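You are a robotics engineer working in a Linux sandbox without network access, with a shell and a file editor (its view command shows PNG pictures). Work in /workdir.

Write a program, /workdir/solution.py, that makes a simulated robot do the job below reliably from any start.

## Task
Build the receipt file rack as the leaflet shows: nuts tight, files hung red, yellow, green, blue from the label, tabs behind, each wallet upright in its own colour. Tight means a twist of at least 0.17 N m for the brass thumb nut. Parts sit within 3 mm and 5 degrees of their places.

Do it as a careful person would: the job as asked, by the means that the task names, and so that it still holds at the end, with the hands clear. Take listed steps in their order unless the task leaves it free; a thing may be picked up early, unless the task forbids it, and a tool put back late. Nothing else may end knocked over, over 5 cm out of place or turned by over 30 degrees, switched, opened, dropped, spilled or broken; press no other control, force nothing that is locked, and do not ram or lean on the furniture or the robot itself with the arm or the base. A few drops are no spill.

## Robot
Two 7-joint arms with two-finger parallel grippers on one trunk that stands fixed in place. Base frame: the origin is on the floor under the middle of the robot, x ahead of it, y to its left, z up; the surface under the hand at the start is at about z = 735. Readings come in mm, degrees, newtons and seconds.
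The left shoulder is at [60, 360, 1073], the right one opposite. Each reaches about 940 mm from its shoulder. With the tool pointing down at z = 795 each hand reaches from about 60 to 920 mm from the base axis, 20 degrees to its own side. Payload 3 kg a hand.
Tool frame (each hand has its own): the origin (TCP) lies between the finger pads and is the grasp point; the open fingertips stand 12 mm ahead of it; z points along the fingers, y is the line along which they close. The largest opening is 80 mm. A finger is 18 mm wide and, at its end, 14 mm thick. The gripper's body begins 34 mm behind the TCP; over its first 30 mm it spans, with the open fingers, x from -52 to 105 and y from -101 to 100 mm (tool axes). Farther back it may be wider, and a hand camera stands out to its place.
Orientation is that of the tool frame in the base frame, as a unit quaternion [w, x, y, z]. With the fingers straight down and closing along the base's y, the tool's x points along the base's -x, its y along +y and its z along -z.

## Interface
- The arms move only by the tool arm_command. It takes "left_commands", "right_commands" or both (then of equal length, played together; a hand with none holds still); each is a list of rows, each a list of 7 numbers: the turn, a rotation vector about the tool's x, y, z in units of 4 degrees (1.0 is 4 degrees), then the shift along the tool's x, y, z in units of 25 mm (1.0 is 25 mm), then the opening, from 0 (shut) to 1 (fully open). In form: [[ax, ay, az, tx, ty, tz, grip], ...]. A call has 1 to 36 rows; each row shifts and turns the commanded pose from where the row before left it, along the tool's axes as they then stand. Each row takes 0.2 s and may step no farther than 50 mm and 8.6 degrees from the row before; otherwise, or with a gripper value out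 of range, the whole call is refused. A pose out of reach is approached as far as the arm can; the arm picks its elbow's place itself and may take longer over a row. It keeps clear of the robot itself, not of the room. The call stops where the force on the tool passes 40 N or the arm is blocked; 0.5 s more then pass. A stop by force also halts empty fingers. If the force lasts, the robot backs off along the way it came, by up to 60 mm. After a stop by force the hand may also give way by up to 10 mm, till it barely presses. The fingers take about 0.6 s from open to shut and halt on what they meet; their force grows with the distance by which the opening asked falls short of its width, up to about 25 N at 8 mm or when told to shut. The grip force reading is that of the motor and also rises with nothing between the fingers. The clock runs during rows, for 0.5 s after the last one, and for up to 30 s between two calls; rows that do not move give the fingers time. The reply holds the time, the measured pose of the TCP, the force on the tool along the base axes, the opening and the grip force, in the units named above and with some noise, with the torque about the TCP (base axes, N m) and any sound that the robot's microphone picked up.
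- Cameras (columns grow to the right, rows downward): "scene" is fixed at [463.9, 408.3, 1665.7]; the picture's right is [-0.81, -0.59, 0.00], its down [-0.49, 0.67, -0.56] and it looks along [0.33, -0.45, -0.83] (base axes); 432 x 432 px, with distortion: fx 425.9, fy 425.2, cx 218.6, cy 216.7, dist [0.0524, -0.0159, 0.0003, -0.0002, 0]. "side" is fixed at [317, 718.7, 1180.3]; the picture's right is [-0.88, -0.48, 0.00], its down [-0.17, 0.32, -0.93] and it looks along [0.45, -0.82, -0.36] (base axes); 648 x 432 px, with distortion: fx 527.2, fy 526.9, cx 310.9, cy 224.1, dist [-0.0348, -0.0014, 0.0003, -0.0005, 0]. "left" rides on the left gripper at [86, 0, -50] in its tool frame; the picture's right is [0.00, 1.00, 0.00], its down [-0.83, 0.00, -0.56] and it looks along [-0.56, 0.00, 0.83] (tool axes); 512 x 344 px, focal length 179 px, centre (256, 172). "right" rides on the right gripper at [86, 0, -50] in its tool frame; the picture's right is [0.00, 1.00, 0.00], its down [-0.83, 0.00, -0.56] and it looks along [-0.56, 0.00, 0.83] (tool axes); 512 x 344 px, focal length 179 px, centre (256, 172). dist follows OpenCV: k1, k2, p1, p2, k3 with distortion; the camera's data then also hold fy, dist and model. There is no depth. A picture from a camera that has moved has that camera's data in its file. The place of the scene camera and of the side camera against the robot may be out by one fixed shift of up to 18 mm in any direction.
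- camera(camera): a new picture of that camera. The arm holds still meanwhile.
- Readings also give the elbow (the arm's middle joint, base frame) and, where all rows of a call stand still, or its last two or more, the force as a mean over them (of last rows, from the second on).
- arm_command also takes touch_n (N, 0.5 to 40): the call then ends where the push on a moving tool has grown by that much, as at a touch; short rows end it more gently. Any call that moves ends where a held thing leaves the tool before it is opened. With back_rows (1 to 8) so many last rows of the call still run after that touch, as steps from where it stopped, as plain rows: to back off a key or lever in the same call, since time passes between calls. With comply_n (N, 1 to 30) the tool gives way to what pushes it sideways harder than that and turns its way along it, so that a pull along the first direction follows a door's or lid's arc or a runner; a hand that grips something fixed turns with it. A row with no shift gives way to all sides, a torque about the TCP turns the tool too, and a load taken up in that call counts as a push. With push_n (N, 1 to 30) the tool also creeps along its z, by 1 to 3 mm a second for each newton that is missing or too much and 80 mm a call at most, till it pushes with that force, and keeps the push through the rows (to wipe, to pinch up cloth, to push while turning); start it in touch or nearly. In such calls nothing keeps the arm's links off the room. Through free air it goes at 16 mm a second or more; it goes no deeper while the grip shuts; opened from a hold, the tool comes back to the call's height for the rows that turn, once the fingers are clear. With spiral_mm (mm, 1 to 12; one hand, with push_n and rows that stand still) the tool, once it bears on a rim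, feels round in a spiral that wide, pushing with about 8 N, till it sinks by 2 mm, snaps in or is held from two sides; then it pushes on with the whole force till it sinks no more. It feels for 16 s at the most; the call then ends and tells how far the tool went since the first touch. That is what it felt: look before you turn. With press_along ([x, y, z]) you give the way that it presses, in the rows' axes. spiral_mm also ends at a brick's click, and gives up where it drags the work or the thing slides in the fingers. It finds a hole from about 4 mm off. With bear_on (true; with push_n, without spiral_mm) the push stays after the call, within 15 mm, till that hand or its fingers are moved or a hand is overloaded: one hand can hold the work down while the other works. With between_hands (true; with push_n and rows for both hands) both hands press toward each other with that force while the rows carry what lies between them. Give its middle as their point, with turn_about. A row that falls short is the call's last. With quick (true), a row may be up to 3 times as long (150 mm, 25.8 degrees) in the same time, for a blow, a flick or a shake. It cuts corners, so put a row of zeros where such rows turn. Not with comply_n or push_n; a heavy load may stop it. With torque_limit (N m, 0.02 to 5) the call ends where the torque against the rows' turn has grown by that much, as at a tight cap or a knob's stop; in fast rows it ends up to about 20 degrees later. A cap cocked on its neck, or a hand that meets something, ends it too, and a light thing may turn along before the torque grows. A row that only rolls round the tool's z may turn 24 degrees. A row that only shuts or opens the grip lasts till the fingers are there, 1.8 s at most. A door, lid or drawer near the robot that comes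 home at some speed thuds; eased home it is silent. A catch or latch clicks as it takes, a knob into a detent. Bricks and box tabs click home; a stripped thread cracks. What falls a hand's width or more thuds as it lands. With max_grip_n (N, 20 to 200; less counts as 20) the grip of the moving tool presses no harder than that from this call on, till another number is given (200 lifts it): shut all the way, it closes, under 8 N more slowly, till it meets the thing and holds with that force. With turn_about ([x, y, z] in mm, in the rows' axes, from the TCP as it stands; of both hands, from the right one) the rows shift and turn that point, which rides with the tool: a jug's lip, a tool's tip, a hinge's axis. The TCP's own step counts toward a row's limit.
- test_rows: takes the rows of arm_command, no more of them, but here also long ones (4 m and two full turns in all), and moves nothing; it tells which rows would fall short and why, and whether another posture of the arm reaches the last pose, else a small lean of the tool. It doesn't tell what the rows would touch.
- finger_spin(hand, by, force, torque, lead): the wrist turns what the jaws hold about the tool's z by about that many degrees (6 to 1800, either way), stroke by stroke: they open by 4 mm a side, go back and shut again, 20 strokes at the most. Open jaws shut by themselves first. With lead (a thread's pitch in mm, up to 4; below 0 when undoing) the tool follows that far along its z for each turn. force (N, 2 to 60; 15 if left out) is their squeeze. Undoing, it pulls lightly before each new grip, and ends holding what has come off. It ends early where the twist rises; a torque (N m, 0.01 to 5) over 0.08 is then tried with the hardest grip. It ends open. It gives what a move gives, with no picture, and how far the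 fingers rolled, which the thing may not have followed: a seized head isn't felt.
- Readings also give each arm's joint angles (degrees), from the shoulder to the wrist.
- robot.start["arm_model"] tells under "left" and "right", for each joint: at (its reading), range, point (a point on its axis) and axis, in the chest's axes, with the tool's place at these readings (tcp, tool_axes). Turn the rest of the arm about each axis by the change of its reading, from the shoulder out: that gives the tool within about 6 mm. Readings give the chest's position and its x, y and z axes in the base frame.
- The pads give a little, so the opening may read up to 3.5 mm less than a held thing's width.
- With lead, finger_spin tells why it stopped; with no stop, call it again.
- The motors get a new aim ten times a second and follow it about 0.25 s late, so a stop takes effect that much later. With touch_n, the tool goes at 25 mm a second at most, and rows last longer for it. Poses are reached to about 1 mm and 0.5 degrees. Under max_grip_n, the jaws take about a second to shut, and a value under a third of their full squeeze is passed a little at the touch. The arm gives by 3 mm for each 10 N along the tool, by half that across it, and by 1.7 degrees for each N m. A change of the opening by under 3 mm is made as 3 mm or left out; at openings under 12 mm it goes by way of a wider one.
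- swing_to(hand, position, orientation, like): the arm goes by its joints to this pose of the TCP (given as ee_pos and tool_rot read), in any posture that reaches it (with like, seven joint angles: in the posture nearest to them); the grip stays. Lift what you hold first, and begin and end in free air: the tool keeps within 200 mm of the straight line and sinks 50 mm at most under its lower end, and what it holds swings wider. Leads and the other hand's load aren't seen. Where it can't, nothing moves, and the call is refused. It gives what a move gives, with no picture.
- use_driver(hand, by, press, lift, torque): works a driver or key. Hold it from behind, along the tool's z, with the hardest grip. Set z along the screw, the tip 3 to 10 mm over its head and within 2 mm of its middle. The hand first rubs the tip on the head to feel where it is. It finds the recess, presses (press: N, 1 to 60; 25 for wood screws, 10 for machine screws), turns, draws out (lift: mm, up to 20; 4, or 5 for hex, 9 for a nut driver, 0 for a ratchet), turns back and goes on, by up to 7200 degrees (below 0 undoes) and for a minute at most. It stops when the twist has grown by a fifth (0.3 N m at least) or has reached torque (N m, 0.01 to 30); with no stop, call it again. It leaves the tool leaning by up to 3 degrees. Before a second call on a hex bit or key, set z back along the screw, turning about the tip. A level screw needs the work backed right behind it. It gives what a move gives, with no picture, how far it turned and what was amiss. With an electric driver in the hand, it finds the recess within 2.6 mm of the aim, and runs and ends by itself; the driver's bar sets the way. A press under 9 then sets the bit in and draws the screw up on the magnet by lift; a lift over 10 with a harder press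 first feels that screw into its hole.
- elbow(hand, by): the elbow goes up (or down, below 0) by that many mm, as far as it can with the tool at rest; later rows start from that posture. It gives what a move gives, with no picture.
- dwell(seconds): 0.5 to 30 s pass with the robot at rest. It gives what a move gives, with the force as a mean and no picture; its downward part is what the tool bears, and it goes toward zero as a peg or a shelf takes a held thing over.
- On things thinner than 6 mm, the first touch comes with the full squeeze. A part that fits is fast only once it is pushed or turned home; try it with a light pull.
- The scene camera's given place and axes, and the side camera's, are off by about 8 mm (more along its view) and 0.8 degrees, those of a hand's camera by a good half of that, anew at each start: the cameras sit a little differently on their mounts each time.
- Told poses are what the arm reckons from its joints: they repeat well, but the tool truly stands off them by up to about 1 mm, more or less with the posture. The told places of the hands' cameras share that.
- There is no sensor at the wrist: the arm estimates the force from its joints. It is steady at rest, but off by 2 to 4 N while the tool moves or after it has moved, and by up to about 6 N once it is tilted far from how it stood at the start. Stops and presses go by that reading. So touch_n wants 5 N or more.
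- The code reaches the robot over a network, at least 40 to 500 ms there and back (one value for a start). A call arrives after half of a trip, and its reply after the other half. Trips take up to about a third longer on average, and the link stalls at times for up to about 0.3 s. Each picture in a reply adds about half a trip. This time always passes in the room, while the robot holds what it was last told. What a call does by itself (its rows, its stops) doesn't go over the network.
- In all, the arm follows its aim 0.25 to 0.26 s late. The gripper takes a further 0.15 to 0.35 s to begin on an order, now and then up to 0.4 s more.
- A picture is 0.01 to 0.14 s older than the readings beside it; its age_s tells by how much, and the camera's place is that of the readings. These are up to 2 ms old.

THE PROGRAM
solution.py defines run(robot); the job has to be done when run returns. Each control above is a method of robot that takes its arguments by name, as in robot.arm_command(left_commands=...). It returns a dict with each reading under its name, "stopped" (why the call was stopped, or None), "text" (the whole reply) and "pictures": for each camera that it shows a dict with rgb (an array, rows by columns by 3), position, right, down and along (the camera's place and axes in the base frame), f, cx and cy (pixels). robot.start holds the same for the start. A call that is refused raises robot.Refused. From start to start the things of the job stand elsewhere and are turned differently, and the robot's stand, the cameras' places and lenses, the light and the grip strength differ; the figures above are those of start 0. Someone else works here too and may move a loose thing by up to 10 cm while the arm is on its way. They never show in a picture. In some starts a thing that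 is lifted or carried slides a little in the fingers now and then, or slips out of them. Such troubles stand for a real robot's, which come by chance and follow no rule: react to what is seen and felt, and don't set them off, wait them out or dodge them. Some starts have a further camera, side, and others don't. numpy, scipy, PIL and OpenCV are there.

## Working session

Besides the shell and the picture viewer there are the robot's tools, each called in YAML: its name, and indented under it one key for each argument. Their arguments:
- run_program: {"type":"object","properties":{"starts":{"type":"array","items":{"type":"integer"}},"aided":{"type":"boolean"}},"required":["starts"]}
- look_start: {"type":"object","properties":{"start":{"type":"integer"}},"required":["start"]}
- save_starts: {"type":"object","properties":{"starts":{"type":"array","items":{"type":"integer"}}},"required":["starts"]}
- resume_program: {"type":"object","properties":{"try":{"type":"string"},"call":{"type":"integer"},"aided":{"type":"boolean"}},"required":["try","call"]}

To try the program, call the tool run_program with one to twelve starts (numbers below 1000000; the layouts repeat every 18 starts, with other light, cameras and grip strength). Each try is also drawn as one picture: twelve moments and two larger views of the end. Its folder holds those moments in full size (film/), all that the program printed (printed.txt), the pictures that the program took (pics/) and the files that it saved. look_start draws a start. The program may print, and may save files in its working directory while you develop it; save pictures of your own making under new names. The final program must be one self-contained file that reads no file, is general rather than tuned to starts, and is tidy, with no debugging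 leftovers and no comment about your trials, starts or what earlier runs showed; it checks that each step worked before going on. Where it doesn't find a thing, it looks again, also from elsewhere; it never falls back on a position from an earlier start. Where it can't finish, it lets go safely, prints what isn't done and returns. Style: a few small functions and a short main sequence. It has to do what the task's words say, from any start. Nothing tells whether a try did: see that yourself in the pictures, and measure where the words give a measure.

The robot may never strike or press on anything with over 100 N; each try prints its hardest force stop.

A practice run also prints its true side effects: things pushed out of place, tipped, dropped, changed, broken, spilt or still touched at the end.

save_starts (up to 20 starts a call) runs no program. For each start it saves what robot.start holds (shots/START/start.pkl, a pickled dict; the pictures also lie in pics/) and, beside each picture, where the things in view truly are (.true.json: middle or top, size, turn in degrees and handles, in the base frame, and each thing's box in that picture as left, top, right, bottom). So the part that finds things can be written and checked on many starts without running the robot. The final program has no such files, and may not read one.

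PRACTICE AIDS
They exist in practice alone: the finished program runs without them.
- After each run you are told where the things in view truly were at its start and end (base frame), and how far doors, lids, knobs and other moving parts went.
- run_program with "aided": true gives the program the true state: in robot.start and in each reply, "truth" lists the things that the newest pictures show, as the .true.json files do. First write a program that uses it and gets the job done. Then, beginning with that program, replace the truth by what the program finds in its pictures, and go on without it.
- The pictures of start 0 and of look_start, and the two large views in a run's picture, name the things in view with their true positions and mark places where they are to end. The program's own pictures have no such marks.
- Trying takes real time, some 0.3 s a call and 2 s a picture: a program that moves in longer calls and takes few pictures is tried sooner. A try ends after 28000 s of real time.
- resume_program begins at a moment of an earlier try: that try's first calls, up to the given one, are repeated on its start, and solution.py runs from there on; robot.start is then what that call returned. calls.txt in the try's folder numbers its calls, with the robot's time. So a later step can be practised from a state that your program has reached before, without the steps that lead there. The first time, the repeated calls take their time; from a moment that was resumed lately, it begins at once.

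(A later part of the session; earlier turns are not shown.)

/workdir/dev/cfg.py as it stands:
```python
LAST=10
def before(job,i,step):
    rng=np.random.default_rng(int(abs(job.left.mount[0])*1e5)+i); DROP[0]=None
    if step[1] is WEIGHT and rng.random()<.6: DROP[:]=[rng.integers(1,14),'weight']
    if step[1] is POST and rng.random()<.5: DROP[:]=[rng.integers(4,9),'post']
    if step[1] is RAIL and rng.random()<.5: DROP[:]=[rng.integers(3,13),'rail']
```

```bash
cd /workdir && cat src/30_job.py src/40_weight.py src/50_posts.py src/55_rails.py
```

```text
# ---------------------------------------------------------------- finding and handling parts

class Job:
    """The two arms and what is known of the parts."""

    def __init__(self, robot):
        self.robot, self.left, self.right = robot, Arm(self, robot, "left"), Arm(self, robot, "right")
        self.base = self.kit = None                     # the base's pose now and at first
        self.stock, self.fitted = [], []                # (part, pose): in the room, and on the base
        self.part = self.origin = self.loose = None     # the part in work, where it was kept and where it is

    def use(self, arm):
        """Clears the middle for one arm."""
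        park(self.left if arm is self.right else self.right)
        if abs(arm.joints[0]) > 70:
            park(arm)
        return arm

    def others(self):
        """All parts but the one in work, with their poses."""
        return [(BASE, self.base), *self.stock, *((part, self.base @ T) for part, T in self.fitted)]


def park(arm):
    home = hand(480, arm.side * 350, 1040)
    if distance(arm.aim, home) > 5:
        arm.move(raised(arm.aim, 1000), home)
    if abs(arm.joints[0]) > 25:
        arm.unwind()


def reachable(arm, choices, tool=lambda T: T):
    """The first choice that the arm reaches with ease, or else the last."""
    return next((choice for choice in choices if arm.slack(tool(choice)) > 5), choices[-1])


def locate(view, part, guess, ranges):
    """The pose of a part that stands on a level surface near a guess, or None."""
    T, full = search(view, part, guess, ranges)
    edges = part.edges(T, view)
    x, share = fit([view], lambda x, _: placed(edges, T @ pose(x[0], x[1], 0, x[2])), (3, 3, 3), (3, 2, 1.5))
    T = T @ pose(x[0], x[1], 0, x[2])
    note("locate", part.name, view.call, six(T)[:4], full, share)  #dev
    return T if min(full, share) > .4 and full + share > 1.1 else None


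def seek(arm, part, guess, ranges, stand):
    """Looks for a part from a stand and, if need be, from beside it."""
    for aside in ((0, 0, 0), (-30, 50, 30), (-30, -50, 30)):
        arm.move(moved(stand, aside))
        T = locate(arm.look(), part, guess, ranges)
        if T is not None:
            return T
    raise Trouble(f"the {part.name} is not in sight")


def grasp(job, arm, T, grip, rise=20., thickness=None):
    """Comes down on the part with the hand at grip in the part's frame, and takes hold."""
    job.loose = T
    arm.move(moved(T @ grip, (0, 0, rise)), within=1.5)
    if arm.feel(T @ grip, 6, 5):
        raise Trouble(f"the fingers came down on the {job.part.name}")
    arm.shut(thickness or job.part.thickness, grip)


def holding_at(arm, T):
    """The tool pose that puts the held part at T."""
    return T @ inv(arm.load)


def sight(job, arm):
    """Measures how the held part sits in the fingers; it may have slid down and turned since it was taken."""
    def refined(T, spans, slack=1.):
        edges = part.edges(T, view)
        x, share = fit([view], lambda x, _: placed(edges, T @ pivot @ pose(*x) @ inv(pivot)),
                       (along / 4, 1, slack * min(down, 10) / 3, .3, slack * pitch / 4, 1), spans)
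        return share + .06 * (slack < 1), T @ pivot @ pose(*x) @ inv(pivot)

    view, part, T, pivot = arm.look(), job.part, arm.tool @ arm.load, pose(*at(inv(arm.load)))
    along, down, pitch = part.play
    found, _ = search(view, part, T @ pose(z=-down / 3), [(along, 1), FIX, (down * .8, 1), FIX, (pitch, 1)], pivot)
    share, T = max(refined(T, (3, 2, 2), .2), refined(T, (10, 6, 3, 2)), refined(T, (4, 3, 2)),
                   refined(found, (3, 2, 2)), key=lambda fit: fit[0])
    note("sight", part.name, view.call, six(inv(arm.tool @ arm.load) @ T), share)  #dev
    if share < .4:
        raise Trouble(f"the {part.name} cannot be made out in the fingers")
    arm.load = inv(arm.tool) @ T
    view.blocks.append((part.shape, T))
    return view


def probe(arm, point, pitch=15.):
    """Lowers the shut fingertips on a point and tells by how much the surface lies higher."""
    touch = hand(*point + (0, 0, 12 * np.cos(np.radians(pitch)) + 9 * np.sin(np.radians(pitch))), 0, pitch)
    arm.grip = 0.
    arm.move(raised(touch, arm.aim[2, 3]), moved(touch, (0, 0, 14)), within=1.5)
    if not arm.feel(moved(touch, (0, 0, -9)), 5, 2):
        raise Trouble("a part is not where it was seen")
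    return arm.tool[2, 3] - touch[2, 3]


def drag(arm, top, by, force):
    """Slides a flat part along under the shut fingertips."""
    probe(arm, top, 25)
    arm.press(arm.aim, force)
    arm.press(moved(arm.aim, by), force)
    arm.glide(moved(arm.aim, (0, 0, 10)), moved(arm.aim, (0, 0, 120)))


# ---------------------------------------------------------------- keeping clear

HAND = np.array([block((-28, 28), (-103, 103), (-100, -35)), block((-55, -26), (-20, 20), (-100, -32)),
                 block((26, 107), (-22, 22), (-80, -43)), block((-55, 55), (-55, 55), (-260, -100))])


def hand_blocks(tool, opening):
    """Boxes round the body, the camera, the wrist and the fingers."""
    fingers = [block((-10, 10), side * (opening / 2 + vec(0, thick)), zs) for side in (1, -1)
               for thick, zs in ((14.5, (-8, 12.5)), (20, (-20, -8)), (28, (-37, -20)))]
    return apply(tool, [*HAND, *fingers])


def obstacles(job):
    return np.array([*apply(job.kit, FURNITURE), *(apply(T, part.bulk) for part, T in job.others())])


def collide(ones, others):
    """Whether any of some boxes overlaps any of some others."""
    a, b = np.broadcast_arrays(ones.reshape(-1, 1, 8, 3), others.reshape(1, -1, 8, 3))
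    first, second = (corners[:, :, [1, 3, 4]] - corners[:, :, :1] for corners in (a, b))
    crossed = np.cross(first[:, :, :, None], second[:, :, None]).reshape(*a.shape[:2], 9, 3)
    a, b = (corners @ np.concatenate([first, second, crossed], 2).swapaxes(2, 3) for corners in (a, b))
    return not np.all(np.any((a.min(2) > b.max(2)) | (b.min(2) > a.max(2)), -1))


def off_wall(job, tool):
    """By how much the forearm keeps off the wall on the right."""
    return (at(tool) - 207 * tool[:3, 2])[1] - job.kit[1, 3] + 440


def fits(job, arm, tool, opening, things):
    """Whether the arm can hold the hand at a pose without touching the things."""
    heading = np.degrees(np.arctan2(*(at(tool) - arm.shoulder)[1::-1]))
    return (arm.slack(tool) > 3 and arm.side * (yaw_of(tool @ DOWN) - heading) < 112 and off_wall(job, tool) > 0
            and not collide(hand_blocks(tool, opening), things))


def route(job, arm, start, end, opening, things, load=None):
    """The two corners of the lowest way up, across and down for the hand and its load, or None."""
    def clear(tool, load):
        return fits(job, arm, tool, opening, things) and (
            load is None or not collide(apply(moved(tool @ load, (0, 0, -10)), job.part.bulk), things))

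    for height in np.arange(min(start[2, 3], end[2, 3]), 1120, 25):
        up, down = (raised(T, max(height, T[2, 3] + 22)) for T in (start, end))
        if not (clear(end, None) and clear(down, None)):
            return None
        if all(clear(blend(up, down, share), load) for share in np.linspace(0, 1, 30)):
            return up, down


# ---------------------------------------------------------------- the base and the stock

def calibrate(job, arm):
    """Finds the base and, from several views of it, how the hand camera sits on its mount."""
    arm.grip = 80.
    job.use(arm).move(raised(arm.aim, 1000), hand(580, arm.side * 20, 1060))
    arm.white = arm.white * arm.look().grey(vec(650, 0, MAT) + grid((70, 4), (500, 4), FIX))
    base = job.base
    if base is None:
        base = seek(arm, BASE, pose(780, 0, MAT + 22), [(150, 10), (200, 10), FIX, (30, 6), FIX], arm.aim)
    views = []
    for x, y, z, yaw, pitch in ((-120, 50, 200, 0, 0), (-80, 90, 200, -90, 0), (-130, 30, 210, 45, 0),
                                (-60, 20, 200, 0, 35), (-90, 20, 95, 0, 10)):
        arm.move(hand(*at(base) + (x, arm.side * y, z), arm.side * yaw, pitch))
        views.append(arm.look())

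    def model(x, view):
        view.remount(x[:6])
        return placed(BASE_EDGES, moved(base @ pose(*x[6:10]), x[10:].reshape(-1, 3)[views.index(view)]))

    x, share = fit(views, model, (5, 5, 5, .5, .5, .5, 20, 20, .7, 5) + 15 * (.3,), (12, 8, 5, 3, 2, 2))
    note("calibrate", x[:10], share)  #dev
    if share < .6:
        job.base = None
        raise Trouble("the pictures of the base do not agree")
    seen = base @ pose(*x[6:10])
    if job.base is None or np.linalg.norm(x[6:8]) > 4:
        job.base = moved(seen, (0, 0, -x[8]))
    if job.kit is None:
        job.kit = job.base
    arm.mount, arm.bias = x[:6], at(seen) - at(job.base)
    arm.aim = moved(arm.aim, -arm.bias)


def find_base(job, view, doubt=10.):
    """Corrects the base's pose from a view."""
    def refined(T):
        x, share = fit([view], lambda x, _: placed(BASE_EDGES, T @ pose(*x)),
                       (doubt, doubt, .05, doubt / 2), (min(8, 2 * doubt), 4, 3, 2, 2))
        note("base", view.call, six(T @ pose(*x))[:4], share)  #dev
        return T @ pose(*x), share

    view.blocks += [(part.shape, job.base @ T) for part, T in job.fitted]
    base, share = refined(job.base)
    if share < .5:
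        base, share = refined(search(view, BASE, job.base, [(100, 5), (100, 5), FIX, (20, 4), FIX])[0])
    if share < .5:
        raise Trouble("the base is not in sight")
    job.base = base


def draw_base(job):
    """Pulls the base up to the rests of the rails, which brings its rear within reach."""
    arm = job.use(job.left if job.base[1, 3] > 0 else job.right)
    arm.grip = 80.
    for _ in range(3):
        arm.move(raised(arm.aim, MAT + 132), job.base @ hand(-70, 0, 110, 0, 10))
        find_base(job, arm.look())
        if job.base[0, 3] < job.kit[0, 3] - 20:
            return
        inside = job.base @ hand(*POCKET + (-6, 0, 5), 0, 18)
        arm.move(moved(inside, (0, 0, 20)))
        if arm.feel(inside):
            continue
        arm.feel(shifted_to(inside, job.kit[0, 3] - 19, inside[1, 3]), 20)
        job.base = moved(job.base, (min(0, arm.tool[0, 3] - inside[0, 3] + 12.5), 0, 0))
        arm.move(moved(arm.aim, (4, 0, 0)), moved(arm.aim, (4, 0, 30)))
    raise Trouble("the base does not come forward")


def take_stock(job):
    """Notes where the posts and the rails are kept, and finds each file and each wallet by its colour."""
    job.stock = [*((POST, job.kit @ pose(x, -182, POST_TOP - 6)) for x in (-80, -25, 30, 85)),
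                 *((RAIL, job.kit @ pose(x, 0, -8, 90)) for x in (-190, -143))]
    for arm, parts, row in ((job.left, FILES, pose(0, 300, 103)), (job.right, WALLETS, pose(0, -320, 114))):
        stand = job.kit @ row @ hand(-100, 0, 130, 0, 10)
        job.use(arm).move(raised(arm.aim, 1000), stand)
        for part in parts.values():
            job.stock.append((part, seek(arm, part, job.kit @ row, [(100, 5), (200, 4), FIX, (20, 5), FIX], stand)))


# ---------------------------------------------------------------- weight

WEIGHT_GRIP = hand(-8, 0, -2, 0, 22)


def take_weight(job, arm):
    """Picks the weight up, after sliding it out from where the wallets or the wall hinder the arm."""
    arm.grip = 80.
    T = seek(arm, WEIGHT, job.loose, [(130, 6), (220, 6), FIX, (90, 9), FIX], hand(560, job.loose[1, 3], 1000))
    for _ in range(5):
        T = T if abs(yaw_of(T) + 15) < 90 else T @ pose(yaw=180)
        tool = T @ WEIGHT_GRIP
        by = vec(min(0, job.kit[0, 3] - 87 - apply(tool, HAND[:3, 0])[..., 0].max()), max(0, 25 - off_wall(job, tool)), 0)
        hindered = np.linalg.norm(by) > 3
        if hindered:
            arm.move(hand(*at(T) + (-20, 0, 130), 0, 15))
        else:
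            arm.move(moved(tool, (0, 0, 160)), moved(tool, (0, 0, 90)))
        seen = seek(arm, WEIGHT, T, [(110, 5), (110, 5), FIX, (90, 9), FIX], arm.aim)
        if distance(seen, T) > 12 or abs(yaw_of(inv(T) @ seen)) > 8:
            arm.move(raised(arm.aim, 930))
        elif hindered:
            drag(arm, at(seen), by + 4 * unit(by), 18)
            seen, arm.grip = moved(seen, by), 80.
        else:
            return grasp(job, arm, seen, WEIGHT_GRIP)
        T = seen
    raise Trouble("the weight cannot be got at")


def carry_weight(job, arm, seat):
    """Goes round the posts, over the rails, to just above the pocket."""
    lane = job.kit @ pose(-205, -40, 70)
    arm.glide(raised(arm.aim, lane[2, 3] - 33), step=15)
    arm.glide(shifted_to(arm.aim, lane[0, 3], arm.aim[1, 3]), shifted_to(arm.aim, *at(lane)[:2]),
              shifted_to(holding_at(arm, moved(seat, (0, 0, 36))), lane[0, 3], lane[1, 3] + 60), step=25)


def lower_weight(job, arm):
    """Dips one corner of the held weight into the pocket, nests it there, and levels the rest."""
    def corner(x, y, z, pitch, tip):
        return holding_at(arm, job.base @ pose(*POCKET + (x - 25.7, y - 65.7, z), 0, pitch)
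                          @ pose(0, 0, 0, 90, tip) @ pose(65, -25, 30))

    for _ in range(3):
        arm.move(corner(3, 4, 20, 8, 3), corner(3, 4, 7, 8, 3), step=25)
        sight(job, arm)
        arm.move(corner(3, 4, 5, 8, 3), within=1.5)
        if not arm.feel(corner(3, 4, -4, 8, 3)):
            arm.glide(corner(3, -1, -4, 8, 3), corner(3, -.5, -4, 8, 0), corner(-.7, -.5, -4, 8, 0), step=2, turn=1)
            pitch = reachable(arm, (2, 3, 4, 5, 6, 7, 8), lambda pitch: corner(0, 0, -11, pitch, 0))
            arm.feel(corner(-.3, 0, -10.5, pitch, 0), 8, 1)
            arm.open(64)
            return arm.move(moved(arm.aim, (0, 0, 40)))
    raise Trouble("the weight does not go into its pocket")


def set_weight(job):
    arm = job.use(job.right)
    arm.grip = 80.
    arm.move(raised(arm.aim, 950), job.base @ hand(-70, 0, 130, 0, 10))
    find_base(job, arm.look())
    seat = pose(*POCKET + (0, 0, 14), 90)
    if distance(job.loose, job.base @ seat) > 8:
        arm.move(hand(560, job.base[1, 3] - 100, 1000))
        take_weight(job, arm)
        carry_weight(job, arm, job.base @ seat)
        lower_weight(job, arm)
    arm.move(job.base @ hand(*at(seat) + (-15, 0, 50), 0, 20))
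    high = probe(arm, apply(job.base, at(seat) - (5, 0, 0)), 20)
    note("weight high", high)  #dev
    arm.glide(moved(arm.aim, (0, 0, 40)))
    if abs(high) > 2.5:
        raise Trouble("the weight does not lie flat in its pocket")
    return seat


# ---------------------------------------------------------------- posts

POST_GRIP = hand(0, 0, -11, 0, 28)


def take_post(job, arm):
    """Takes the standing post, whose lowest part may be hidden, and lifts it clear."""
    T, arm.grip = job.loose, 40.
    job.use(arm).move(raised(arm.aim, 950), raised(moved(T @ POST_GRIP, (-35, 0, 0)), 950))
    arm.move(moved(T @ POST_GRIP, (-35, 0, 10)))
    view = arm.look()
    edges = POST.edges(T, view)[:-4]
    x, share = fit([view], lambda x, _: placed(edges, T @ pose(x[0], x[1], 0, 0, x[2], x[3])),
                   (1.5, 4, .4, .4), (6, 4, 3, 2))
    note("post", view.call, x, share)  #dev
    if share < .62:
        raise Trouble("no post stands where one was expected")
    arm.move(T @ pose(x[0], x[1]) @ POST_GRIP, within=1.2)
    arm.shut(POST.thickness, POST_GRIP)
    arm.glide(moved(arm.aim, (0, 0, 18)), step=5)
    arm.glide(raised(arm.aim, MAT + 188))


def plant_post(job, arm, socket):
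    def above(height):
        return holding_at(arm, job.base @ pose(*socket + (0, 0, 152 + height)))

    arm.move(above(25), above(8), step=30)
    for _ in range(3):
        find_base(job, sight(job, arm), 2)
        arm.move(above(3), within=1)
        if arm.feel(above(-14), 5, 2):
            arm.press(arm.aim, 10, spiral_mm=3)
        arm.press(arm.aim, 15)
        rest = arm.tool[2, 3] - above(-16)[2, 3]
        note("post rest", rest)  #dev
        if abs(rest) < 7:
            arm.open(34)
            job.loose = job.base @ pose(*socket + (0, 0, POST_TOP))
            return arm.glide(moved(arm.aim, (-10, 0, 55)))
        arm.move(above(8))
    raise Trouble("a post does not go into its socket")


def set_post(job, socket):
    """The far left socket is out of the right arm's reach, so its post goes by way of the near one."""
    if socket is FAR_LEFT and job.loose[1, 3] < job.base[1, 3] + 40:
        take_post(job, job.right)
        plant_post(job, job.right, NEAR_LEFT)
    arm = job.left if socket[1] > 0 and job.loose[1, 3] >= job.base[1, 3] + 40 else job.right
    take_post(job, arm)
    plant_post(job, arm, socket)
    return pose(*socket + (0, 0, POST_TOP))


# ---------------------------------------------------------------- rails

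RAIL_GRIP = hand(0, 0, 0)


def take_rail(job, arm):
    """Takes the rail off its rests, after sliding it away from the base if need be."""
    T, clear = pose(*at(job.loose), yaw_of(job.kit) - 90 * arm.side), job.base[0, 3] - 144
    for _ in range(3):
        arm.grip = 26.
        arm.move(raised(arm.aim, 980), raised(T @ RAIL_GRIP, 980))
        T = seek(arm, RAIL, T, [(30, 3), (21, 3), FIX, (12, 3), FIX], T @ hand(0, 0, 110))
        if T[0, 3] < clear + 6:
            grasp(job, arm, T, RAIL_GRIP)
            arm.glide(moved(arm.aim, (0, 0, 12)), step=6)
            return arm.glide(moved(arm.aim, (0, 0, 190)), step=30)
        arm.move(hand(*at(T) + (-50, 0, 210), -90 * arm.side), hand(*at(T) + (-40, 0, 210), 0, 25),
                 hand(*at(T) + (-40, 0, 60), 0, 25))
        drag(arm, at(T), X * (clear - T[0, 3]), 6)
        T = job.loose = shifted_to(T, clear, T[1, 3])
    raise Trouble("a rail cannot be got at")


def set_rail(job, arm):
    seat = pose(0, 106 * arm.side, RAIL_TOP)

    def above(height):
        return holding_at(arm, job.base @ moved(seat, (0, 0, height)))

    take_rail(job, job.use(arm))
    arm.move(above(50), above(19))
    for _ in range(3):
        find_base(job, sight(job, arm), 2)
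        arm.move(above(16), within=1)
        if arm.feel(above(1), 5, 2):
            arm.press(arm.aim, 10, spiral_mm=2)
        arm.press(arm.aim, 10)
        rest = arm.tool[2, 3] - max(above(0)[2, 3], job.base[2, 3] + RAIL_TOP)
        note("rail rest", rest)  #dev
        if rest < 2:
            arm.open(30)
            arm.glide(moved(arm.aim, (0, 0, 40)))
            return seat
        arm.move(above(19))
    raise Trouble("a rail does not go over its studs")
```

```bash
cd /workdir && cat src/60_nuts.py src/70_files.py src/80_wallets.py
```

```text
# ---------------------------------------------------------------- nuts

THREAD = 6.2                    # length of the thread that a nut runs down, at 1 mm a turn
LEAN = 25.                      # pitch of the hand with which the far nuts are within reach
HANDOVER = pose(-170, 0, -8)    # a place between the rests that both arms reach


def nut_grip(yaw=0., pitch=LEAN):
    return hand(0, 0, 2.5, yaw, pitch)


def take_nut(job, arm, ranges):
    """Takes a nut from the mat, with the fingers turned so that they miss its neighbours, and lifts it."""
    def crowding(yaw):
        tips = apply(pose(*at(T), yaw), np.vstack([grid((10, 2), (7, 2), FIX) + y * Y for y in (-23, 23)]))
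        return (arm.view.pick(brass, tips).mean() + abs(yaw) / 2000
                + (not fits(job, arm, pose(*at(T), yaw) @ nut_grip(), arm.grip, obstacles(job))))

    arm.grip, T = 29., job.loose
    job.use(arm).move(raised(arm.aim, 960), hand(590, T[1, 3], 960))
    T = seek(arm, NUT, pose(*at(T)), ranges, hand(590, T[1, 3], 930))
    T = seek(arm, NUT, T, [(10, 2), (10, 2), FIX, FIX, FIX], moved(T @ nut_grip(), (-25, 0, 55)))
    brass = arm.view.likeness("brass")
    note("crowd", vec(*map(crowding, range(-50, 51, 10))))  #dev
    grasp(job, arm, pose(*at(T), min(range(-50, 51, 10), key=crowding)), nut_grip())
    arm.glide(moved(arm.aim, (0, 0, 20)), hand(job.kit[0, 3] - 190, T[1, 3], MAT + 45, 0, LEAN), step=25)


def fetch_nut(job, arm, socket):
    """The nuts lie on the left; for the right arm, the left one puts one down between the rests.

    A nut is carried round the open files, not over them.
    """
    place, carrier = job.kit @ HANDOVER, job.left
    if arm is job.left or distance(job.loose, place) > 30:
        take_nut(job, carrier, [(40, 4), (130, 4), FIX, FIX, FIX])
    if carrier.holding and arm is job.right:
        carrier.glide(holding_at(carrier, moved(place, (0, 0, 28))), holding_at(carrier, moved(place, (0, 0, 10))), step=25)
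        carrier.feel(holding_at(carrier, moved(place, (0, 0, -3))))
        carrier.open(36)
    if arm is job.right:
        take_nut(job, arm, [(20, 4), (20, 4), FIX, FIX, FIX])
    before = shifted_to(arm.aim, arm.aim[0, 3], apply(job.base, socket)[1])
    arm.glide(before, raised(before, 960), step=30)


def wrench(job, arm, socket, height, share, pitch):
    """The hand on a nut at that height, at a share from 1 to -1 of the widest stroke that it reaches."""
    point = apply(job.base, socket + (0, 0, height))
    heading = np.degrees(np.arctan2(*(point - arm.shoulder)[1::-1]))
    swing = reachable(arm, range(60 if pitch else 90, 19, -2), lambda swing: pose(*point) @ nut_grip(heading + swing, pitch))
    return pose(*point) @ nut_grip(heading + share * swing, pitch)


def stroke(arm, end, back):
    """Grips, turns to the end pose, lets go and turns back; all about the upright through the nut."""
    rows, turn = [], 8.5 if end[2, 2] > -.99 else 20
    for grip, target in ((0., arm.aim), (0., end), (0., end), (32., end), (32., back)):
        arm.grip = grip
        rows += arm.rows([target], turn=turn)
    arm.part_with()
    if arm.send(rows):
        raise Trouble("the hand met something while it turned a nut")


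def nut_height(job, arm, socket, height):
    """Measures how high a nut stands on its stud."""
    view = arm.look()
    T, full = search(view, NUT, pose(*apply(job.base, socket + (0, 0, height)), yaw_of(arm.tool)),
                     [FIX, (2, 1), (6, 1), FIX, FIX])
    edges = NUT.edges(T, view)
    x, share = fit([view], lambda x, _: placed(edges, T @ pose(*x)), (.08, 1, 1), (3, 2, 1.5))
    note("nut", view.call, at(inv(job.base) @ T @ pose(*x)) - socket, full, share)  #dev
    if full < .6 or share < .4:
        raise Trouble("the nut is not on its stud")
    return at(inv(job.base) @ T @ pose(*x))[2]


def twist(arm):
    """Turns the nut on in small steps, and measures the most that it holds against the fingers."""
    arm.shut(NUT.thickness, nut_grip())
    arm.holding, readings = False, []
    for _ in range(8):
        arm.glide(about(at(arm.aim), -5 * Z) @ arm.aim)
        readings.append(arm.torque @ arm.tool[:3, 2])
    arm.open(32)
    note("twist", vec(*readings), arm.torque @ arm.tool[:3, 2])  #dev
    return (arm.torque @ arm.tool[:3, 2] - min(readings)) / -arm.tool[2, 2]


def start_nut(job, arm, socket):
    """Sets the held nut on its stud and gives it a first turn."""
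    def hold(height, share):
        return moved(wrench(job, arm, socket, NUT_TOP + THREAD + height, share, LEAN), (0, 0, slid))

    slid = 0
    arm.move(hold(35, 0), hold(14, 0))
    find_base(job, sight(job, arm), 2)
    slid = at(inv(arm.load) @ inv(nut_grip()))[2]
    arm.move(hold(5, .8), within=1)
    arm.feel(hold(-4, .8), 5, 2)
    note("nut on", at(inv(job.base) @ arm.tool @ arm.load) - socket, slid)  #dev
    stroke(arm, hold(-.5, -1), hold(0, 0))


def tighten(job, arm, socket):
    """Runs a nut down its stud, till it sits on the rail and holds the twist."""
    height, pitch = NUT_TOP + THREAD, LEAN if socket[0] > 0 else 0

    def hold(share):
        return wrench(job, arm, socket, height, share, pitch)

    for _ in range(12):
        arm.move(wrench(job, arm, socket, height, 0, LEAN))
        height = max(NUT_TOP, nut_height(job, arm, socket, height))
        arm.move(hold(1), within=1.5)
        if height < NUT_TOP + .7:
            for _ in range(2):
                stroke(arm, hold(-1), hold(1))
            if twist(arm) > .24:
                return arm.move(moved(arm.aim, (0, 0, 30)), hand(*at(arm.aim) + (-60, 0, 60), 0, 15))
        for _ in range(7):
            if height > NUT_TOP + .2:
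                height -= (yaw_of(hold(1)) - yaw_of(hold(-1))) / 360
                stroke(arm, hold(-1), hold(1))
    raise Trouble("a nut does not become tight")


def set_nut(job, socket):
    arm, seat = job.left if socket[1] > 0 else job.right, pose(*socket + (0, 0, NUT_TOP))
    if distance(job.loose, job.base @ seat) > 12:
        fetch_nut(job, arm, socket)
        start_nut(job, arm, socket)
    else:
        arm.grip = 32.
        job.use(arm).move(raised(arm.aim, 980), wrench(job, arm, socket, NUT_TOP + 50, 0, LEAN))
    tighten(job, arm, socket)
    return seat


# ---------------------------------------------------------------- files

def hung(x):
    return pose(x, 0, FILE_TOP, -90)


def find_in_row(job, arm):
    """Has a close look at the file or wallet that is next."""
    stand = pose(*at(job.loose)) @ hand(-60, 0, 70, 0, 15)
    arm.move(raised(arm.aim, 1000), raised(stand, 1000))
    return seek(arm, job.part, job.loose, [(30, 3), (30, 3), FIX, (21, 3), FIX], stand)


def take_file(job, arm):
    """Pinches the file's rear wall; the foremost file, which has no room behind it, by its front wall."""
    arm.grip = 13.
    T, grip = find_in_row(job, arm), hand(-15, -14 if job.part is FILES["red"] else 14, -3, 0, 10)
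    arm.move(raised(T @ grip, arm.aim[2, 3]))
    grasp(job, arm, T, grip, 38, 2)
    arm.glide(moved(arm.aim, (0, 0, 15)), step=8)
    arm.glide(moved(arm.aim, (0, 0, 188)), step=25)


def over(job, arm, seat, height):
    """The tool pose that holds a part above its seat; its top leans toward the robot if the reach asks for that."""
    T = job.base @ moved(seat, (0, 0, height))
    foot = apply(T, job.part.shape[1].mean(0))
    return reachable(arm, [holding_at(arm, about(foot, -lean * Y) @ T) for lean in np.arange(0, 12, .5)])


def hang_file(job, arm, seat):
    arm.move(over(job, arm, seat, 157), step=25, turn=6)
    sight(job, arm)
    arm.move(over(job, arm, seat, 152), within=1.5)
    if arm.feel(over(job, arm, seat, 80), 5, 5) or arm.feel(over(job, arm, seat, 10), 5, 5):
        raise Trouble("a file does not go in between the rails")
    arm.move(arm.aim, within=1)
    arm.feel(over(job, arm, seat, -4), 5, 2)
    note("hang", six(inv(job.base) @ arm.tool @ arm.load))  #dev
    arm.open(10)
    arm.move(moved(arm.aim, (0, 0, 45)))


def see_filed(job, arm, guess):
    """The pose, on the base, of the file or wallet that is about at a guess."""
    arm.move(raised(arm.aim, 975), job.base @ hand(guess[0, 3] - 20, 0, FILE_TOP + 65, 0, 33))
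    view = arm.look()
    T, full = search(view, job.part, job.base @ guess, [(4, 2), (16, 2), FIX, (4, 2), FIX])
    edges = job.part.edges(T, view)
    error, share = fit([view], lambda x, _: placed(edges, T @ pose(*x)), (2, 2, .05, 2, 1, .3), (3, 2, 1.5))
    note("file", view.call, six(inv(job.base) @ T @ pose(*error)), full, share)  #dev
    if full < .6 or share < .4:
        raise Trouble(f"the {job.part.name} does not hang on the rails")
    return inv(job.base) @ T @ pose(*error)


def push_file(job, arm, start, end):
    """Slides a hung file back along the rails with the tips of the open fingers."""
    def touching(x):
        return job.base @ hand(x - 30, 0, FILE_TOP - 1, 0, 30)

    arm.grip = 80.
    arm.move(moved(touching(start - 10), (0, 0, 50)), touching(start - 10), within=1.5)
    arm.feel(touching(end), 8, 4)
    job.loose = job.base @ hung(at(inv(job.base) @ arm.tool)[0] + 30)
    arm.glide(touching(end - 12))


def set_file(job):
    """Hangs the file at the front, where the arm reaches, and pushes it back to its place."""
    arm, place, beyond = job.use(job.left), PLACES[job.part.colour], 1.
    arm.move(raised(arm.aim, 1000), job.base @ hand(-90, 0, 230, 0, 15))
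    find_base(job, arm.look())
    if job.loose[2, 3] < job.base[2, 3] + FILE_TOP - 20:
        take_file(job, arm)
        hang_file(job, arm, hung(min(place, -45)))
    for _ in range(4):
        T = see_filed(job, arm, hung(at(inv(job.base) @ job.loose)[0]))
        if T[0, 3] > place - 1.3:
            return T
        push_file(job, arm, T[0, 3], place + beyond)
        beyond += 1
    raise Trouble(f"the {job.part.name} does not slide to its place")


# ---------------------------------------------------------------- wallets

WALLET_GRIP = hand(-65, 0, 0, 0, 35)


def take_wallet(job, arm):
    arm.grip = 28.
    T = find_in_row(job, arm)
    arm.move(raised(T @ WALLET_GRIP, arm.aim[2, 3]))
    grasp(job, arm, T, WALLET_GRIP, 25)
    arm.glide(moved(arm.aim, (0, 0, 20)), step=8)
    arm.glide(moved(arm.aim, (0, 0, 195)), step=25)


def file_wallet(job, arm, seat, clear):
    """Lowers the held wallet into its file, till the fingertips are just above a height."""
    start = over(job, arm, seat, 165)
    arm.move(moved(start, (-40, -50, 0)), start, step=25, turn=6)
    sight(job, arm)
    arm.move(over(job, arm, seat, 150), within=1.5)
    end = max(0, job.base[2, 3] + clear + 16.5 - over(job, arm, seat, 0)[2, 3])
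    for height in np.linspace(150, end, 5)[1:]:
        if arm.feel(over(job, arm, seat, height), 5, 5):
            raise Trouble("a wallet does not go into its file")
    arm.move(arm.aim, within=.8)
    note("wallet", six(inv(job.base @ seat) @ arm.tool @ arm.load))  #dev
    arm.open(18)
    arm.move(moved(arm.aim, (0, 0, 45)))


def set_wallet(job):
    arm, colour = job.use(job.right), job.part.colour
    place = next(T for part, T in job.fitted if part is FILES[colour])
    seat = pose(*at(place)[:2], WALLET_TOP, 90)
    take_wallet(job, arm)
    file_wallet(job, arm, seat, FILE_TOP + 22 * (colour == "blue"))
    arm.move(job.base @ hand(seat[0, 3] - 20, 0, FILE_TOP + 75, 0, 33))  #dev
    note("filed", arm.look().call)  #dev
    return seat
```

```bash
cd /workdir && cat src/85_strays.py src/90_main.py; cat dev/hooks.py dev/build.sh dev/sum.sh dev/s.sh dev/log.sh
```

```text
# ---------------------------------------------------------------- finding a part that has slipped

FLIPS = [pose(), pose(yaw=180), pose(pitch=180), pose(roll=180)]
TURNS = {POST: [pose(yaw=yaw) for yaw in range(0, 360, 90)], NUT: [pose(yaw=yaw) for yaw in range(0, 360, 10)],
         WEIGHT: FLIPS, RAIL: FLIPS}        # about their middles, these leave the parts as good as they were
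BOSSES = {POST: prism(circle(0, 3, ANY, 8)[:, :2], 13) + 13 * Z,
          NUT: prism(circle(0, 6.5, ANY, 12)[:, :2], 3.5) - 10.5 * Z}       # what tells top from bottom


def survey(job, point, rise):
    """Three views of a point, from about that high above it."""
    arm, things, views = job.use(job.left if point[1] > job.kit[1, 3] else job.right), obstacles(job), []
    things = np.vstack([things, [apply(job.loose, job.part.bulk)] if rise < 100 else things[:1]])
    arm.grip = 80.
    for back, aside in ((0, -1), (1.2, 0), (0, 1)):
        ideal = point + vec(-back, aside, 0) * (20 + rise / 4) + (20, 0, rise)
        shifts = sorted(grid((200, 25), (100, 25), (100, 25)) + (-200, 0, 100), key=np.linalg.norm)
        stands = (hand(*ideal + shift, 0, pitch) for shift in shifts for pitch in (0, 15))
        ways = ((route(job, arm, arm.aim, stand, 80, things), stand) for stand in stands)
        way, stand = next((choice for choice in ways if choice[0]), (None, None))
        if way is None:
            raise Trouble("no place is free to look from")
        arm.move(*way, stand)
        views.append(arm.look())
    alike = (job.part.colour, "yellow") if job.part is NUT else (job.part.colour,)
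    for view in views:
        view.blocks = [(part.bulk, T) for part, T in job.others() if part.colour in alike]
        view.blocks += [(LEAFLET, job.kit), (TABLE_FRONT, job.kit), (LABEL, job.base)] * ("metal" in alike)
    return views


def match(views, part, guess, radius):
    """The pose within a radius of a guess at which a part best explains the views, and whether it does so well."""
    rng, shape, size = np.random.default_rng(0), part.shape - at(part.middle), np.ptp(part.shape, axis=(0, 1))
    likes, sharps = [view.likeness(part.colour) for view in views], [view.sharpness() for view in views]
    centre, lever = guess @ part.middle, np.sqrt(size @ size - size ** 2)[::-1] / 115
    spots = (*at(centre)[:2], MAT + 90) + grid((radius, radius / 50), (radius, radius / 50), (96, 4))
    chance = np.prod([view.pick(like, spots) for view, like in zip(views, likes)], 0).astype(float) ** 2 + 1e-12
    T = np.tile(centre, (40000, 1, 1))
    T[1:, :3, 3] = rng.choice(spots, len(T) - 1, p=chance / chance.sum())
    T[10000:, :3, :3] = Rotation.random(len(T) - 10000, rng).as_matrix()
    for step in np.geomspace(min(12, size.max() / 8), .7, 16):
        full, plain = np.mean([fill(view, like, shape, T, max(2, step), 3) for view, like in zip(views, likes)], 0)
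        edged = np.mean([np.subtract(*fill(view, sharp, shape, T, 0, 3)) for view, sharp in zip(views, sharps)], 0)
        corners = spread(T, shape.reshape(-1, 3))
        beyond = np.maximum((500, -2000, MAT - 12) - corners, corners - (950, 2000, 1100)).clip(0).max((1, 2))
        order = np.argsort(beyond / 20 + .4 * np.abs(T[:, 2, :3]).sum(1) - full - plain - 2 * full * edged
                           + np.linalg.norm(T[:, :2, 3] - at(centre)[:2], axis=1) / 1000)
        kept, plain = T[order[:max(10, int(step * 20))]], plain[order[0]]
        noise = 2 * step * rng.standard_normal((1500, 6)) * rng.random((1500, 6)) ** 2 / np.r_[1, 1, 1, lever]
        T = np.concatenate([kept, rng.choice(kept, len(noise)) @ poses(noise)])
    T, edges = kept[0], [outline(shape, kept[0], view) for view in views]
    x, share = fit(views, lambda x, view: placed(edges[views.index(view)], T @ pose(*x)),
                   np.r_[2, 2, 2, np.minimum(2 / lever, 2)], (3, 2, 1.5))
    note("match", part.name, [view.call for view in views], six(T @ pose(*x)), full[order[0]], plain, share)  #dev
    return T @ pose(*x) @ inv(part.middle), plain > .4 and share > .45


def variants(part, T, turns):
    return [T @ part.middle @ turn @ inv(part.middle) for turn in turns]


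def hunt(job, views):
    """Finds the part in work, however it lies. Of the poses that look alike, it has taken the one nearest to its last."""
    def unlikely(T):
        moves = np.linalg.norm(apply(T, part.shape[1]) - apply(job.loose, part.shape[1]), axis=1).mean()
        if part not in BOSSES:
            return moves
        seen = np.mean([support(view, outline(BOSSES[part], T, view), T[None]) for view in views[:3]])
        return moves - 2000 * seen

    part, last = job.part, job.loose
    T, found = match(views, part, last, 200)
    if found and part in BOSSES:
        job.loose = T
        views = survey(job, at(T @ part.middle), 70) + views
        job.loose, (T, found) = last, match(views, part, T, 25)
        note("boss", [np.mean([support(view, outline(BOSSES[part], U, view), U[None]) for view in views[:3]]).round(2) for U in variants(part, T, FLIPS)], six(T))  #dev
    if found:
        T = min(variants(part, T, FLIPS), key=unlikely)
        job.loose = min(variants(part, T, TURNS.get(part, FLIPS[:1])), key=lambda T: angle(T, job.origin))
        note("hunted", part.name, six(job.loose), tilt_of(job.loose))  #dev
    return found


# ---------------------------------------------------------------- putting a part that has slipped to rights

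HANDLES = {WEIGHT: [(x, 0, -6) for x in (0, -25, 25)], RAIL: [(x, 0, 0) for x in range(-60, 61, 30)],
           POST: [(0, 0, z) for z in range(-11, -150, -32)], NUT: [(0, 0, 0), (0, 0, -5)]}


def homes(job):
    """Where the part in work can be taken as usual, and then the stages on the way there."""
    if job.part is POST:
        return [job.kit @ pose(-100, -240, 130), job.kit @ pose(-178, -250, -16, 90, -90),
                job.base @ pose(-60, 70, 6, 90, -90)]
    if job.part is NUT:
        return [job.kit @ HANDOVER @ pose(z=z - 5) @ pose(pitch=pitch) @ pose(z=5)
                for z, pitch in ((0, 0), (3, 45), (3, -45), (14, 100), (14, -100))]
    return [{WEIGHT: job.kit @ pose(-165, -270, 8), RAIL: job.kit @ pose(-190, 0, -8, 90)}.get(job.part, job.origin)]


def ready(job):
    """Whether the usual steps can go on from where the part in work is."""
    T, (x, y, z) = job.loose, at(inv(job.kit) @ job.loose)
    if tilt_of(T) > (12 if job.part is NUT else 4):
        return False
    if job.part is WEIGHT:
        return abs(z - 8) < 3 and x < -80 and y < -150 or distance(T, job.base @ pose(*POCKET + (0, 0, 14))) < 3
    if job.part is POST:
        return any(fits(job, arm, T @ POST_GRIP, 40, obstacles(job)) for arm in (job.left, job.right))
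    if job.part is RAIL:
        return abs(z + 8) < 3 and abs(y) < 25 and abs(abs(yaw_of(T)) - 90) < 10
    if job.part is NUT:
        return abs(z + 8) < 2.5 and x < -140 and (y > 80 or abs(y) < 25) or z > NUT_TOP - 4
    return True


def put_down(arm, way, end):
    arm.move(*way, moved(end, (0, 0, 8)), step=25)
    arm.feel(moved(end, (0, 0, -4)), 5, 2)
    arm.open(arm.width + 14)
    arm.glide(arm.aim @ pose(z=-35))


def put_back(job, arm):
    """Gets rid of the held part: at a home if there is a way, and else on what lies below."""
    for home in homes(job):
        end = holding_at(arm, home)
        way = route(job, arm, arm.aim, end, arm.width, obstacles(job), arm.load)
        if way and arm.follows(*way, end):
            return put_down(arm, way, end)
    arm.feel(moved(arm.aim, (0, 0, MAT - arm.aim[2, 3])))
    arm.open(arm.width + 14)


def grips(job, home):
    """The ways to take the part and put it at a home, easiest first: the part's pose and the hand's in its frame."""
    part, choices = job.part, []
    leans = [pose(0, 0, 0, yaw, pitch) for yaw in (0, 180) for pitch in range(-180, 180, 5)]
    for T in sorted(variants(part, job.loose, TURNS[part]), key=lambda T: round(abs(T[2, 1]), 1))[:18]:
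        for lean in leans * int(abs(T[2, 1]) < .3):
            steep = max(tilt_of(T @ lean), tilt_of(home @ lean))
            choices += [(steep + 90 * abs(T[2, 1]) + np.linalg.norm(handle - at(part.middle)) / 8 + depth, T,
                         moved(lean, handle) @ DOWN @ pose(z=-depth))
                        for handle in HANDLES[part] for depth in (0, 4, 8, 12) if steep < 64]
    return [choice[1:] for choice in sorted(choices, key=lambda choice: choice[0])]


def transfer(job):
    """Takes the part as it lies and puts it down at the first home to which one grip leads."""
    things, opening = obstacles(job), job.part.thickness + 12
    for home in homes(job):
        for T, grip in grips(job, home):
            start, end, before = T @ grip, home @ grip, T @ grip @ pose(z=-25)
            for arm in (job.right, job.left):
                if not (fits(job, arm, start, opening, np.vstack([things, [apply(T, job.part.bulk)]]))
                        and all(fits(job, arm, tool, opening, things) for tool in (end, raised(before, 1020)))):
                    continue
                way = fits(job, arm, before, opening, things) and route(job, arm, start, end, opening, things, inv(grip))
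                if way and job.use(arm).follows(raised(arm.aim, 1020), raised(before, 1020), start, *way, end):
                    note("transfer", arm.name, six(start @ DOWN), six(end @ DOWN), six(grip @ DOWN), way[0][2, 3])  #dev
                    arm.grip = opening
                    arm.move(raised(arm.aim, 1020), raised(before, 1020), before, within=1.5)
                    if arm.feel(start, 6, 3) and distance(arm.aim, start) > 2:
                        raise Trouble(f"the fingers came down on the {job.part.name}")
                    arm.shut(job.part.thickness, inv(T) @ arm.aim)
                    return put_down(arm, way, holding_at(arm, home))
    raise Trouble(f"the {job.part.name} lies where the hands cannot take it")


def right_wallet(job):
    """Stands a leaning wallet up between the open fingers, after pulling it out if its neighbour is in the way."""
    arm, T = job.use(job.right), job.loose
    fork = hand(*apply(T, (-65, 0, 0)), yaw_of(T), 35)
    arm.grip = 36.
    if fits(job, arm, fork, arm.grip, obstacles(job)):
        upright = pose(*apply(T, (0, 0, -136))[:2], MAT + 136, yaw_of(T))
        arm.move(raised(arm.aim, 1000), raised(fork, 1000), moved(fork, (0, 0, 25)), within=1.5)
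        if arm.feel(moved(fork, (0, 0, -6)), 5, 4):
            raise Trouble(f"the fingers came down on the {job.part.name}")
        arm.feel(moved(upright @ WALLET_GRIP, (0, 0, -3)), 8, 3)
        arm.shut(job.part.thickness, WALLET_GRIP)
        arm.open(28)
    else:
        behind = hand(*apply(T, (104, 0, -4)) + 12 * np.sign(-T[1, 2]) * Y, yaw_of(T), 15)
        arm.grip = 0.
        arm.move(raised(arm.aim, 1000), raised(behind, 1000), moved(behind, (0, 0, 30)), within=1.5)
        if arm.feel(behind, 5, 4):
            raise Trouble(f"there is no room behind the {job.part.name}")
        arm.feel(moved(behind, -55 * T[:3, 0]), 8, 4)
        job.loose = T @ pose(-42)
        arm.glide(moved(arm.aim, (8, 0, 0)))
    arm.glide(moved(arm.aim, (0, 0, 40)))


def recover(job, turn):
    """Frees the hands, finds the part in work and makes it ready for the usual steps."""
    for arm in (job.left, job.right):
        arm.aim = arm.tool
        if arm.holding:
            put_back(job, arm)
        arm.open(min(80, arm.width + 8))
        park(arm)
    for _ in range(4 * (job.part is not None)):
        aside = vec(-40, 0, 0) * (turn % 2) + Y * (0, 0, 130, -130)[turn % 4]
        if not hunt(job, survey(job, vec(*at(job.loose @ job.part.middle)[:2], MAT + 30) + aside, 250)):
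            return
        if ready(job):
            job.loose = pose(*at(job.loose), yaw_of(job.loose))
            return
        if job.part in HANDLES:
            transfer(job)
        elif job.part in WALLETS.values() and tilt_of(job.loose) < 55:
            right_wallet(job)
        else:
            raise Trouble(f"the {job.part.name} has fallen over")


# ---------------------------------------------------------------- the job

def steps(job):
    """The leaflet's steps: what each is called, the part that it fits, its function and that one's arguments."""
    return [("checking the left camera", None, calibrate, job.left),
            ("checking the right camera", None, calibrate, job.right),
            ("drawing the base forward", None, draw_base),
            ("finding the parts", None, take_stock),
            ("the weight", WEIGHT, set_weight),
            ("the far left post", POST, set_post, FAR_LEFT),
            ("the near left post", POST, set_post, NEAR_LEFT),
            ("the near right post", POST, set_post, NEAR_RIGHT),
            ("the far right post", POST, set_post, FAR_RIGHT),
            ("the right rail", RAIL, set_rail, job.right),
            ("the left rail", RAIL, set_rail, job.left),
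            ("the far left nut", NUT, set_nut, FAR_LEFT),
            ("the near left nut", NUT, set_nut, NEAR_LEFT),
            ("the far right nut", NUT, set_nut, FAR_RIGHT),
            ("the near right nut", NUT, set_nut, NEAR_RIGHT),
            *((f"the {part.name}", part, set_file) for part in FILES.values()),
            *((f"the {part.name}", part, set_wallet) for part in WALLETS.values())]


def issue(job, part):
    """Takes the next part of a kind off the stock; the weight and the nuts lie loose before the rows."""
    kept = [index for index, (other, _) in enumerate(job.stock) if other is part]
    if kept:
        return job.stock.pop(kept[0])[1]
    return job.kit @ (pose(-150, -330, 8) if part is WEIGHT else pose(-170, 290, -8))


def attempt(job, name, part, step, *arguments):
    """Does a step, several times over if need be, and tells whether it worked."""
    job.part = part
    job.origin = job.loose = None if part is None else issue(job, part)
    for turn in range(7):
        try:
            if turn:
                recover(job, turn - 1)
            seat = step(job, *arguments)
            job.fitted += [(part, seat)] * (part is not None)
            return True
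        except (Trouble, job.robot.Refused) as trouble:
            print(f"{name}: {trouble}")
            report(job)  #dev
    return False


def withdraw(job):
    """Lets go of what is held and takes both hands away."""
    for arm in (job.left, job.right):
        for _ in range(3):
            try:
                arm.aim = arm.tool
                if arm.holding:
                    put_back(job, arm)
                park(arm)
                break
            except (Trouble, job.robot.Refused) as trouble:
                print(f"withdrawing the {arm.name} arm: {trouble}")


def run(robot):
    job = Job(robot)
    todo = steps(job)
    while todo and attempt(job, *todo[0]):
        todo.pop(0)
    withdraw(job)
    print("Not done: " + ", ".join(step[0] for step in todo) if todo else "The rack is built.")



# ---- dev hooks
import traceback, time as _time
RESUME=None; AT=None; FIRST=None; LAST=None; VERBOSE=False; STOPLEN=60
def experiment(job): pass
def before(job,i,step): pass
CALLS=[0]; _LOG=open('log.txt','w'); _P=print; _ELB=open('elbow.txt','w')
def note(*a):
    _P(f'[{CALLS[0]}]',*[np.round(x,2) if isinstance(x,(float,np.floating,np.ndarray)) else x for x in a],file=_LOG,flush=True)
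def print(*a):
    _P(*a); note(*a)
class Counted:
    def __init__(s,r): s._r=r; s.start=r.start; s.Refused=r.Refused; s.last=r.start; s.truth={}
    def __getattr__(s,n):
        f=getattr(s._r,n)
        def g(**k):
            CALLS[0]+=1
            s.last=f(**k); return s.last
        return g
_send=Arm.send; DROP=[None,'']
def _logged(self,rows,**o):
    aim=self.aim
    if DROP[0] is not None and self.holding and not o and (DROP[1] in self.job.part.name):
        k=int(DROP[0]); DROP[0]-=len(rows)
        if k<len(rows) and k<34:
            DROP[0]=None; note('INJECT',self.job.part.name,k,len(rows))
            cut=[list(r) for r in rows[:k+3]]; cut+=[[0]*7 for _ in range(k+3-len(cut))]
            for r in cut[k:k+2]: r[6]=min(1,(self.holding+10)/80)
            self.robot.arm_command(**{self.name+'_commands':cut}); rows=[[0]*7]+rows[k+3:]
            try: _send(self,rows[:1])
            except Trouble: self.aim=self.tool; raise
        else: DROP[0]=max(0,DROP[0])
    try: return _send(self,rows,**o)
    finally:
        r=self.robot.last
        print_=_P; print_(CALLS[0],self.name[0],six(self.tool@DOWN).round(0),'elbow',np.round(r[self.name+'_elbow']),'j',np.round(r[self.name+'_joint angles']),file=_ELB,flush=True)
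        if VERBOSE or o or r['stopped']:
            note(' ',self.name[0],len(rows),' '.join(f'{k}={v}' for k,v in o.items() if k!='press_along'),'at',at(self.tool),'err',at(self.tool)-at(aim),turn_of(self.tool@inv(aim)).round(1),'f',self.force,'t',self.torque,'w',self.width,(r['stopped'] or '').replace('the force on the tool changed by as much as was asked','TOUCH').replace('stopped in ','')[:STOPLEN])
        extra=[l for l in r['text'].split('\n') if l.strip() and not l.startswith(('time_s','left_','right_','chest','left joints','right joints','stops so far')) and l[:40] not in (r['stopped'] or '')]
        if extra: note('   TEXT',' | '.join(extra)[:400])
Arm.send=_logged
_look=Arm.look
def _kept(self,*a,**k):
    v=_look(self,*a,**k); v.call=CALLS[0]
    d=dict(v.__dict__); d['rgb']=d['rgb'].astype(np.float16)
    pickle.dump(dict(view=d,truth=self.robot.last.get('truth')),open(f'v{CALLS[0]}.pkl','wb'))
    return v
Arm.look=_kept
def report(job):
    note('  where',' <- '.join(f'{f.name}:{f.lineno}' for f in traceback.extract_tb(sys.exc_info()[2])[::-1][:7]))
    try:
        for a in (job.left,job.right): note('REPORT',a.name,six(a.tool@DOWN).round(0),a.holding)
        r=job.robot.camera(camera='scene'); cv2.imwrite(f'scene{CALLS[0]}.png',r['pictures']['scene']['rgb'][...,::-1])
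        pickle.dump(r.get('truth'),open(f'truth{CALLS[0]}.pkl','wb'))
        if job.part is not None: note('TRUTH',[(t['centre'],t['yaw'],t['tilt']) for t in r.get('truth') or [] if all(w in t['name'] for w in job.part.name.split())])
    except Exception as e: note('report failed',repr(e))
def save(job,name):
    job.right.send(job.right.rows([job.right.aim]))
    st=dict(calls=CALLS[0],job={k:v for k,v in job.__dict__.items() if k not in('robot','left','right')},
            arms={h:{k:v for k,v in getattr(job,h).__dict__.items() if k not in('robot','job','view')} for h in('left','right')})
    _pk(open(f'ck_{name}.pkl','wb')).dump(st); note('== checkpoint',name,'call',CALLS[0],'t',job.robot.last['time_s'])
def run(robot):
    robot=Counted(robot)
    if RESUME:
        st=_upk(open('/workdir/runs/'+RESUME+'.pkl','rb')).load(); CALLS[0]=st['calls']
        job=Job.__new__(Job); job.__dict__.update(st['job']); job.robot=robot
        for h in('left','right'):
            a=Arm.__new__(Arm); a.__dict__.update(st['arms'][h]); a.robot=robot; a.job=job; a.joints=robot.start[h+'_joint angles']; setattr(job,h,a)
        if AT:
            CALLS[0]=AT
            for a in (job.left,job.right): a.read(robot.start); a.aim=a.tool; a.grip=a.width; a.holding=False
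    else: job=Job(robot)
    try:
        S=steps(job)
        if FIRST!='-':
            for i in range(FIRST or 0,len(S) if LAST is None else LAST+1):
                before(job,i,S[i])
                if not attempt(job,*S[i]): print('NOT DONE',S[i][0]); break
                save(job,str(i))
            if LAST is None: withdraw(job)
        experiment(job)
    except Exception as e:
        note(' <- '.join(f'{f.name}:{f.lineno}' for f in traceback.extract_tb(e.__traceback__)[::-1][:6])); print('FAILED',repr(e)); report(job)
    save(job,'end')
#!/bin/bash
cd /workdir
if [ "$1" = final ]; then cat src/*.py | grep -v '#dev$' | python3 -c "import sys; print(sys.stdin.read().rstrip())" > solution.py
else cat src/*.py dev/dv.py dev/hooks.py dev/cfg.py > solution.py; fi
python3 -m py_compile solution.py && wc -l solution.py
#!/bin/bash
# summary of all runs of a batch: dev/sum.sh 036
cd /workdir
for d in runs/$1*; do echo "### $d  $(grep -c checkpoint $d/log.txt) ck; $(grep checkpoint $d/log.txt | tail -1 | sed 's/.*call/call/')"; grep "LOST\|FAILED\|^\[[0-9]*\] [a-z]* \?[a-z0-9]*: \|passed its limit\|blocked" $d/log.txt | cut -c1-${2:-170} | tail -${3:-12}; done
#!/bin/bash
# dev/s.sh 037_start18 from to
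awk -v a=$2 -v b=$3 '{n=substr($1,2)+0; if(n>=a&&n<=b) print}' /workdir/runs/$1/log.txt | cut -c1-${4:-180}
#!/bin/bash
cd /workdir; d=$(ls -d runs/* | tail -1); echo $d $(date +%H:%M); cut -c1-${2:-220} $d/log.txt | tail -${1:-60}
```

```bash
cd /workdir && dev/build.sh dev
```

```text
1663 solution.py
```

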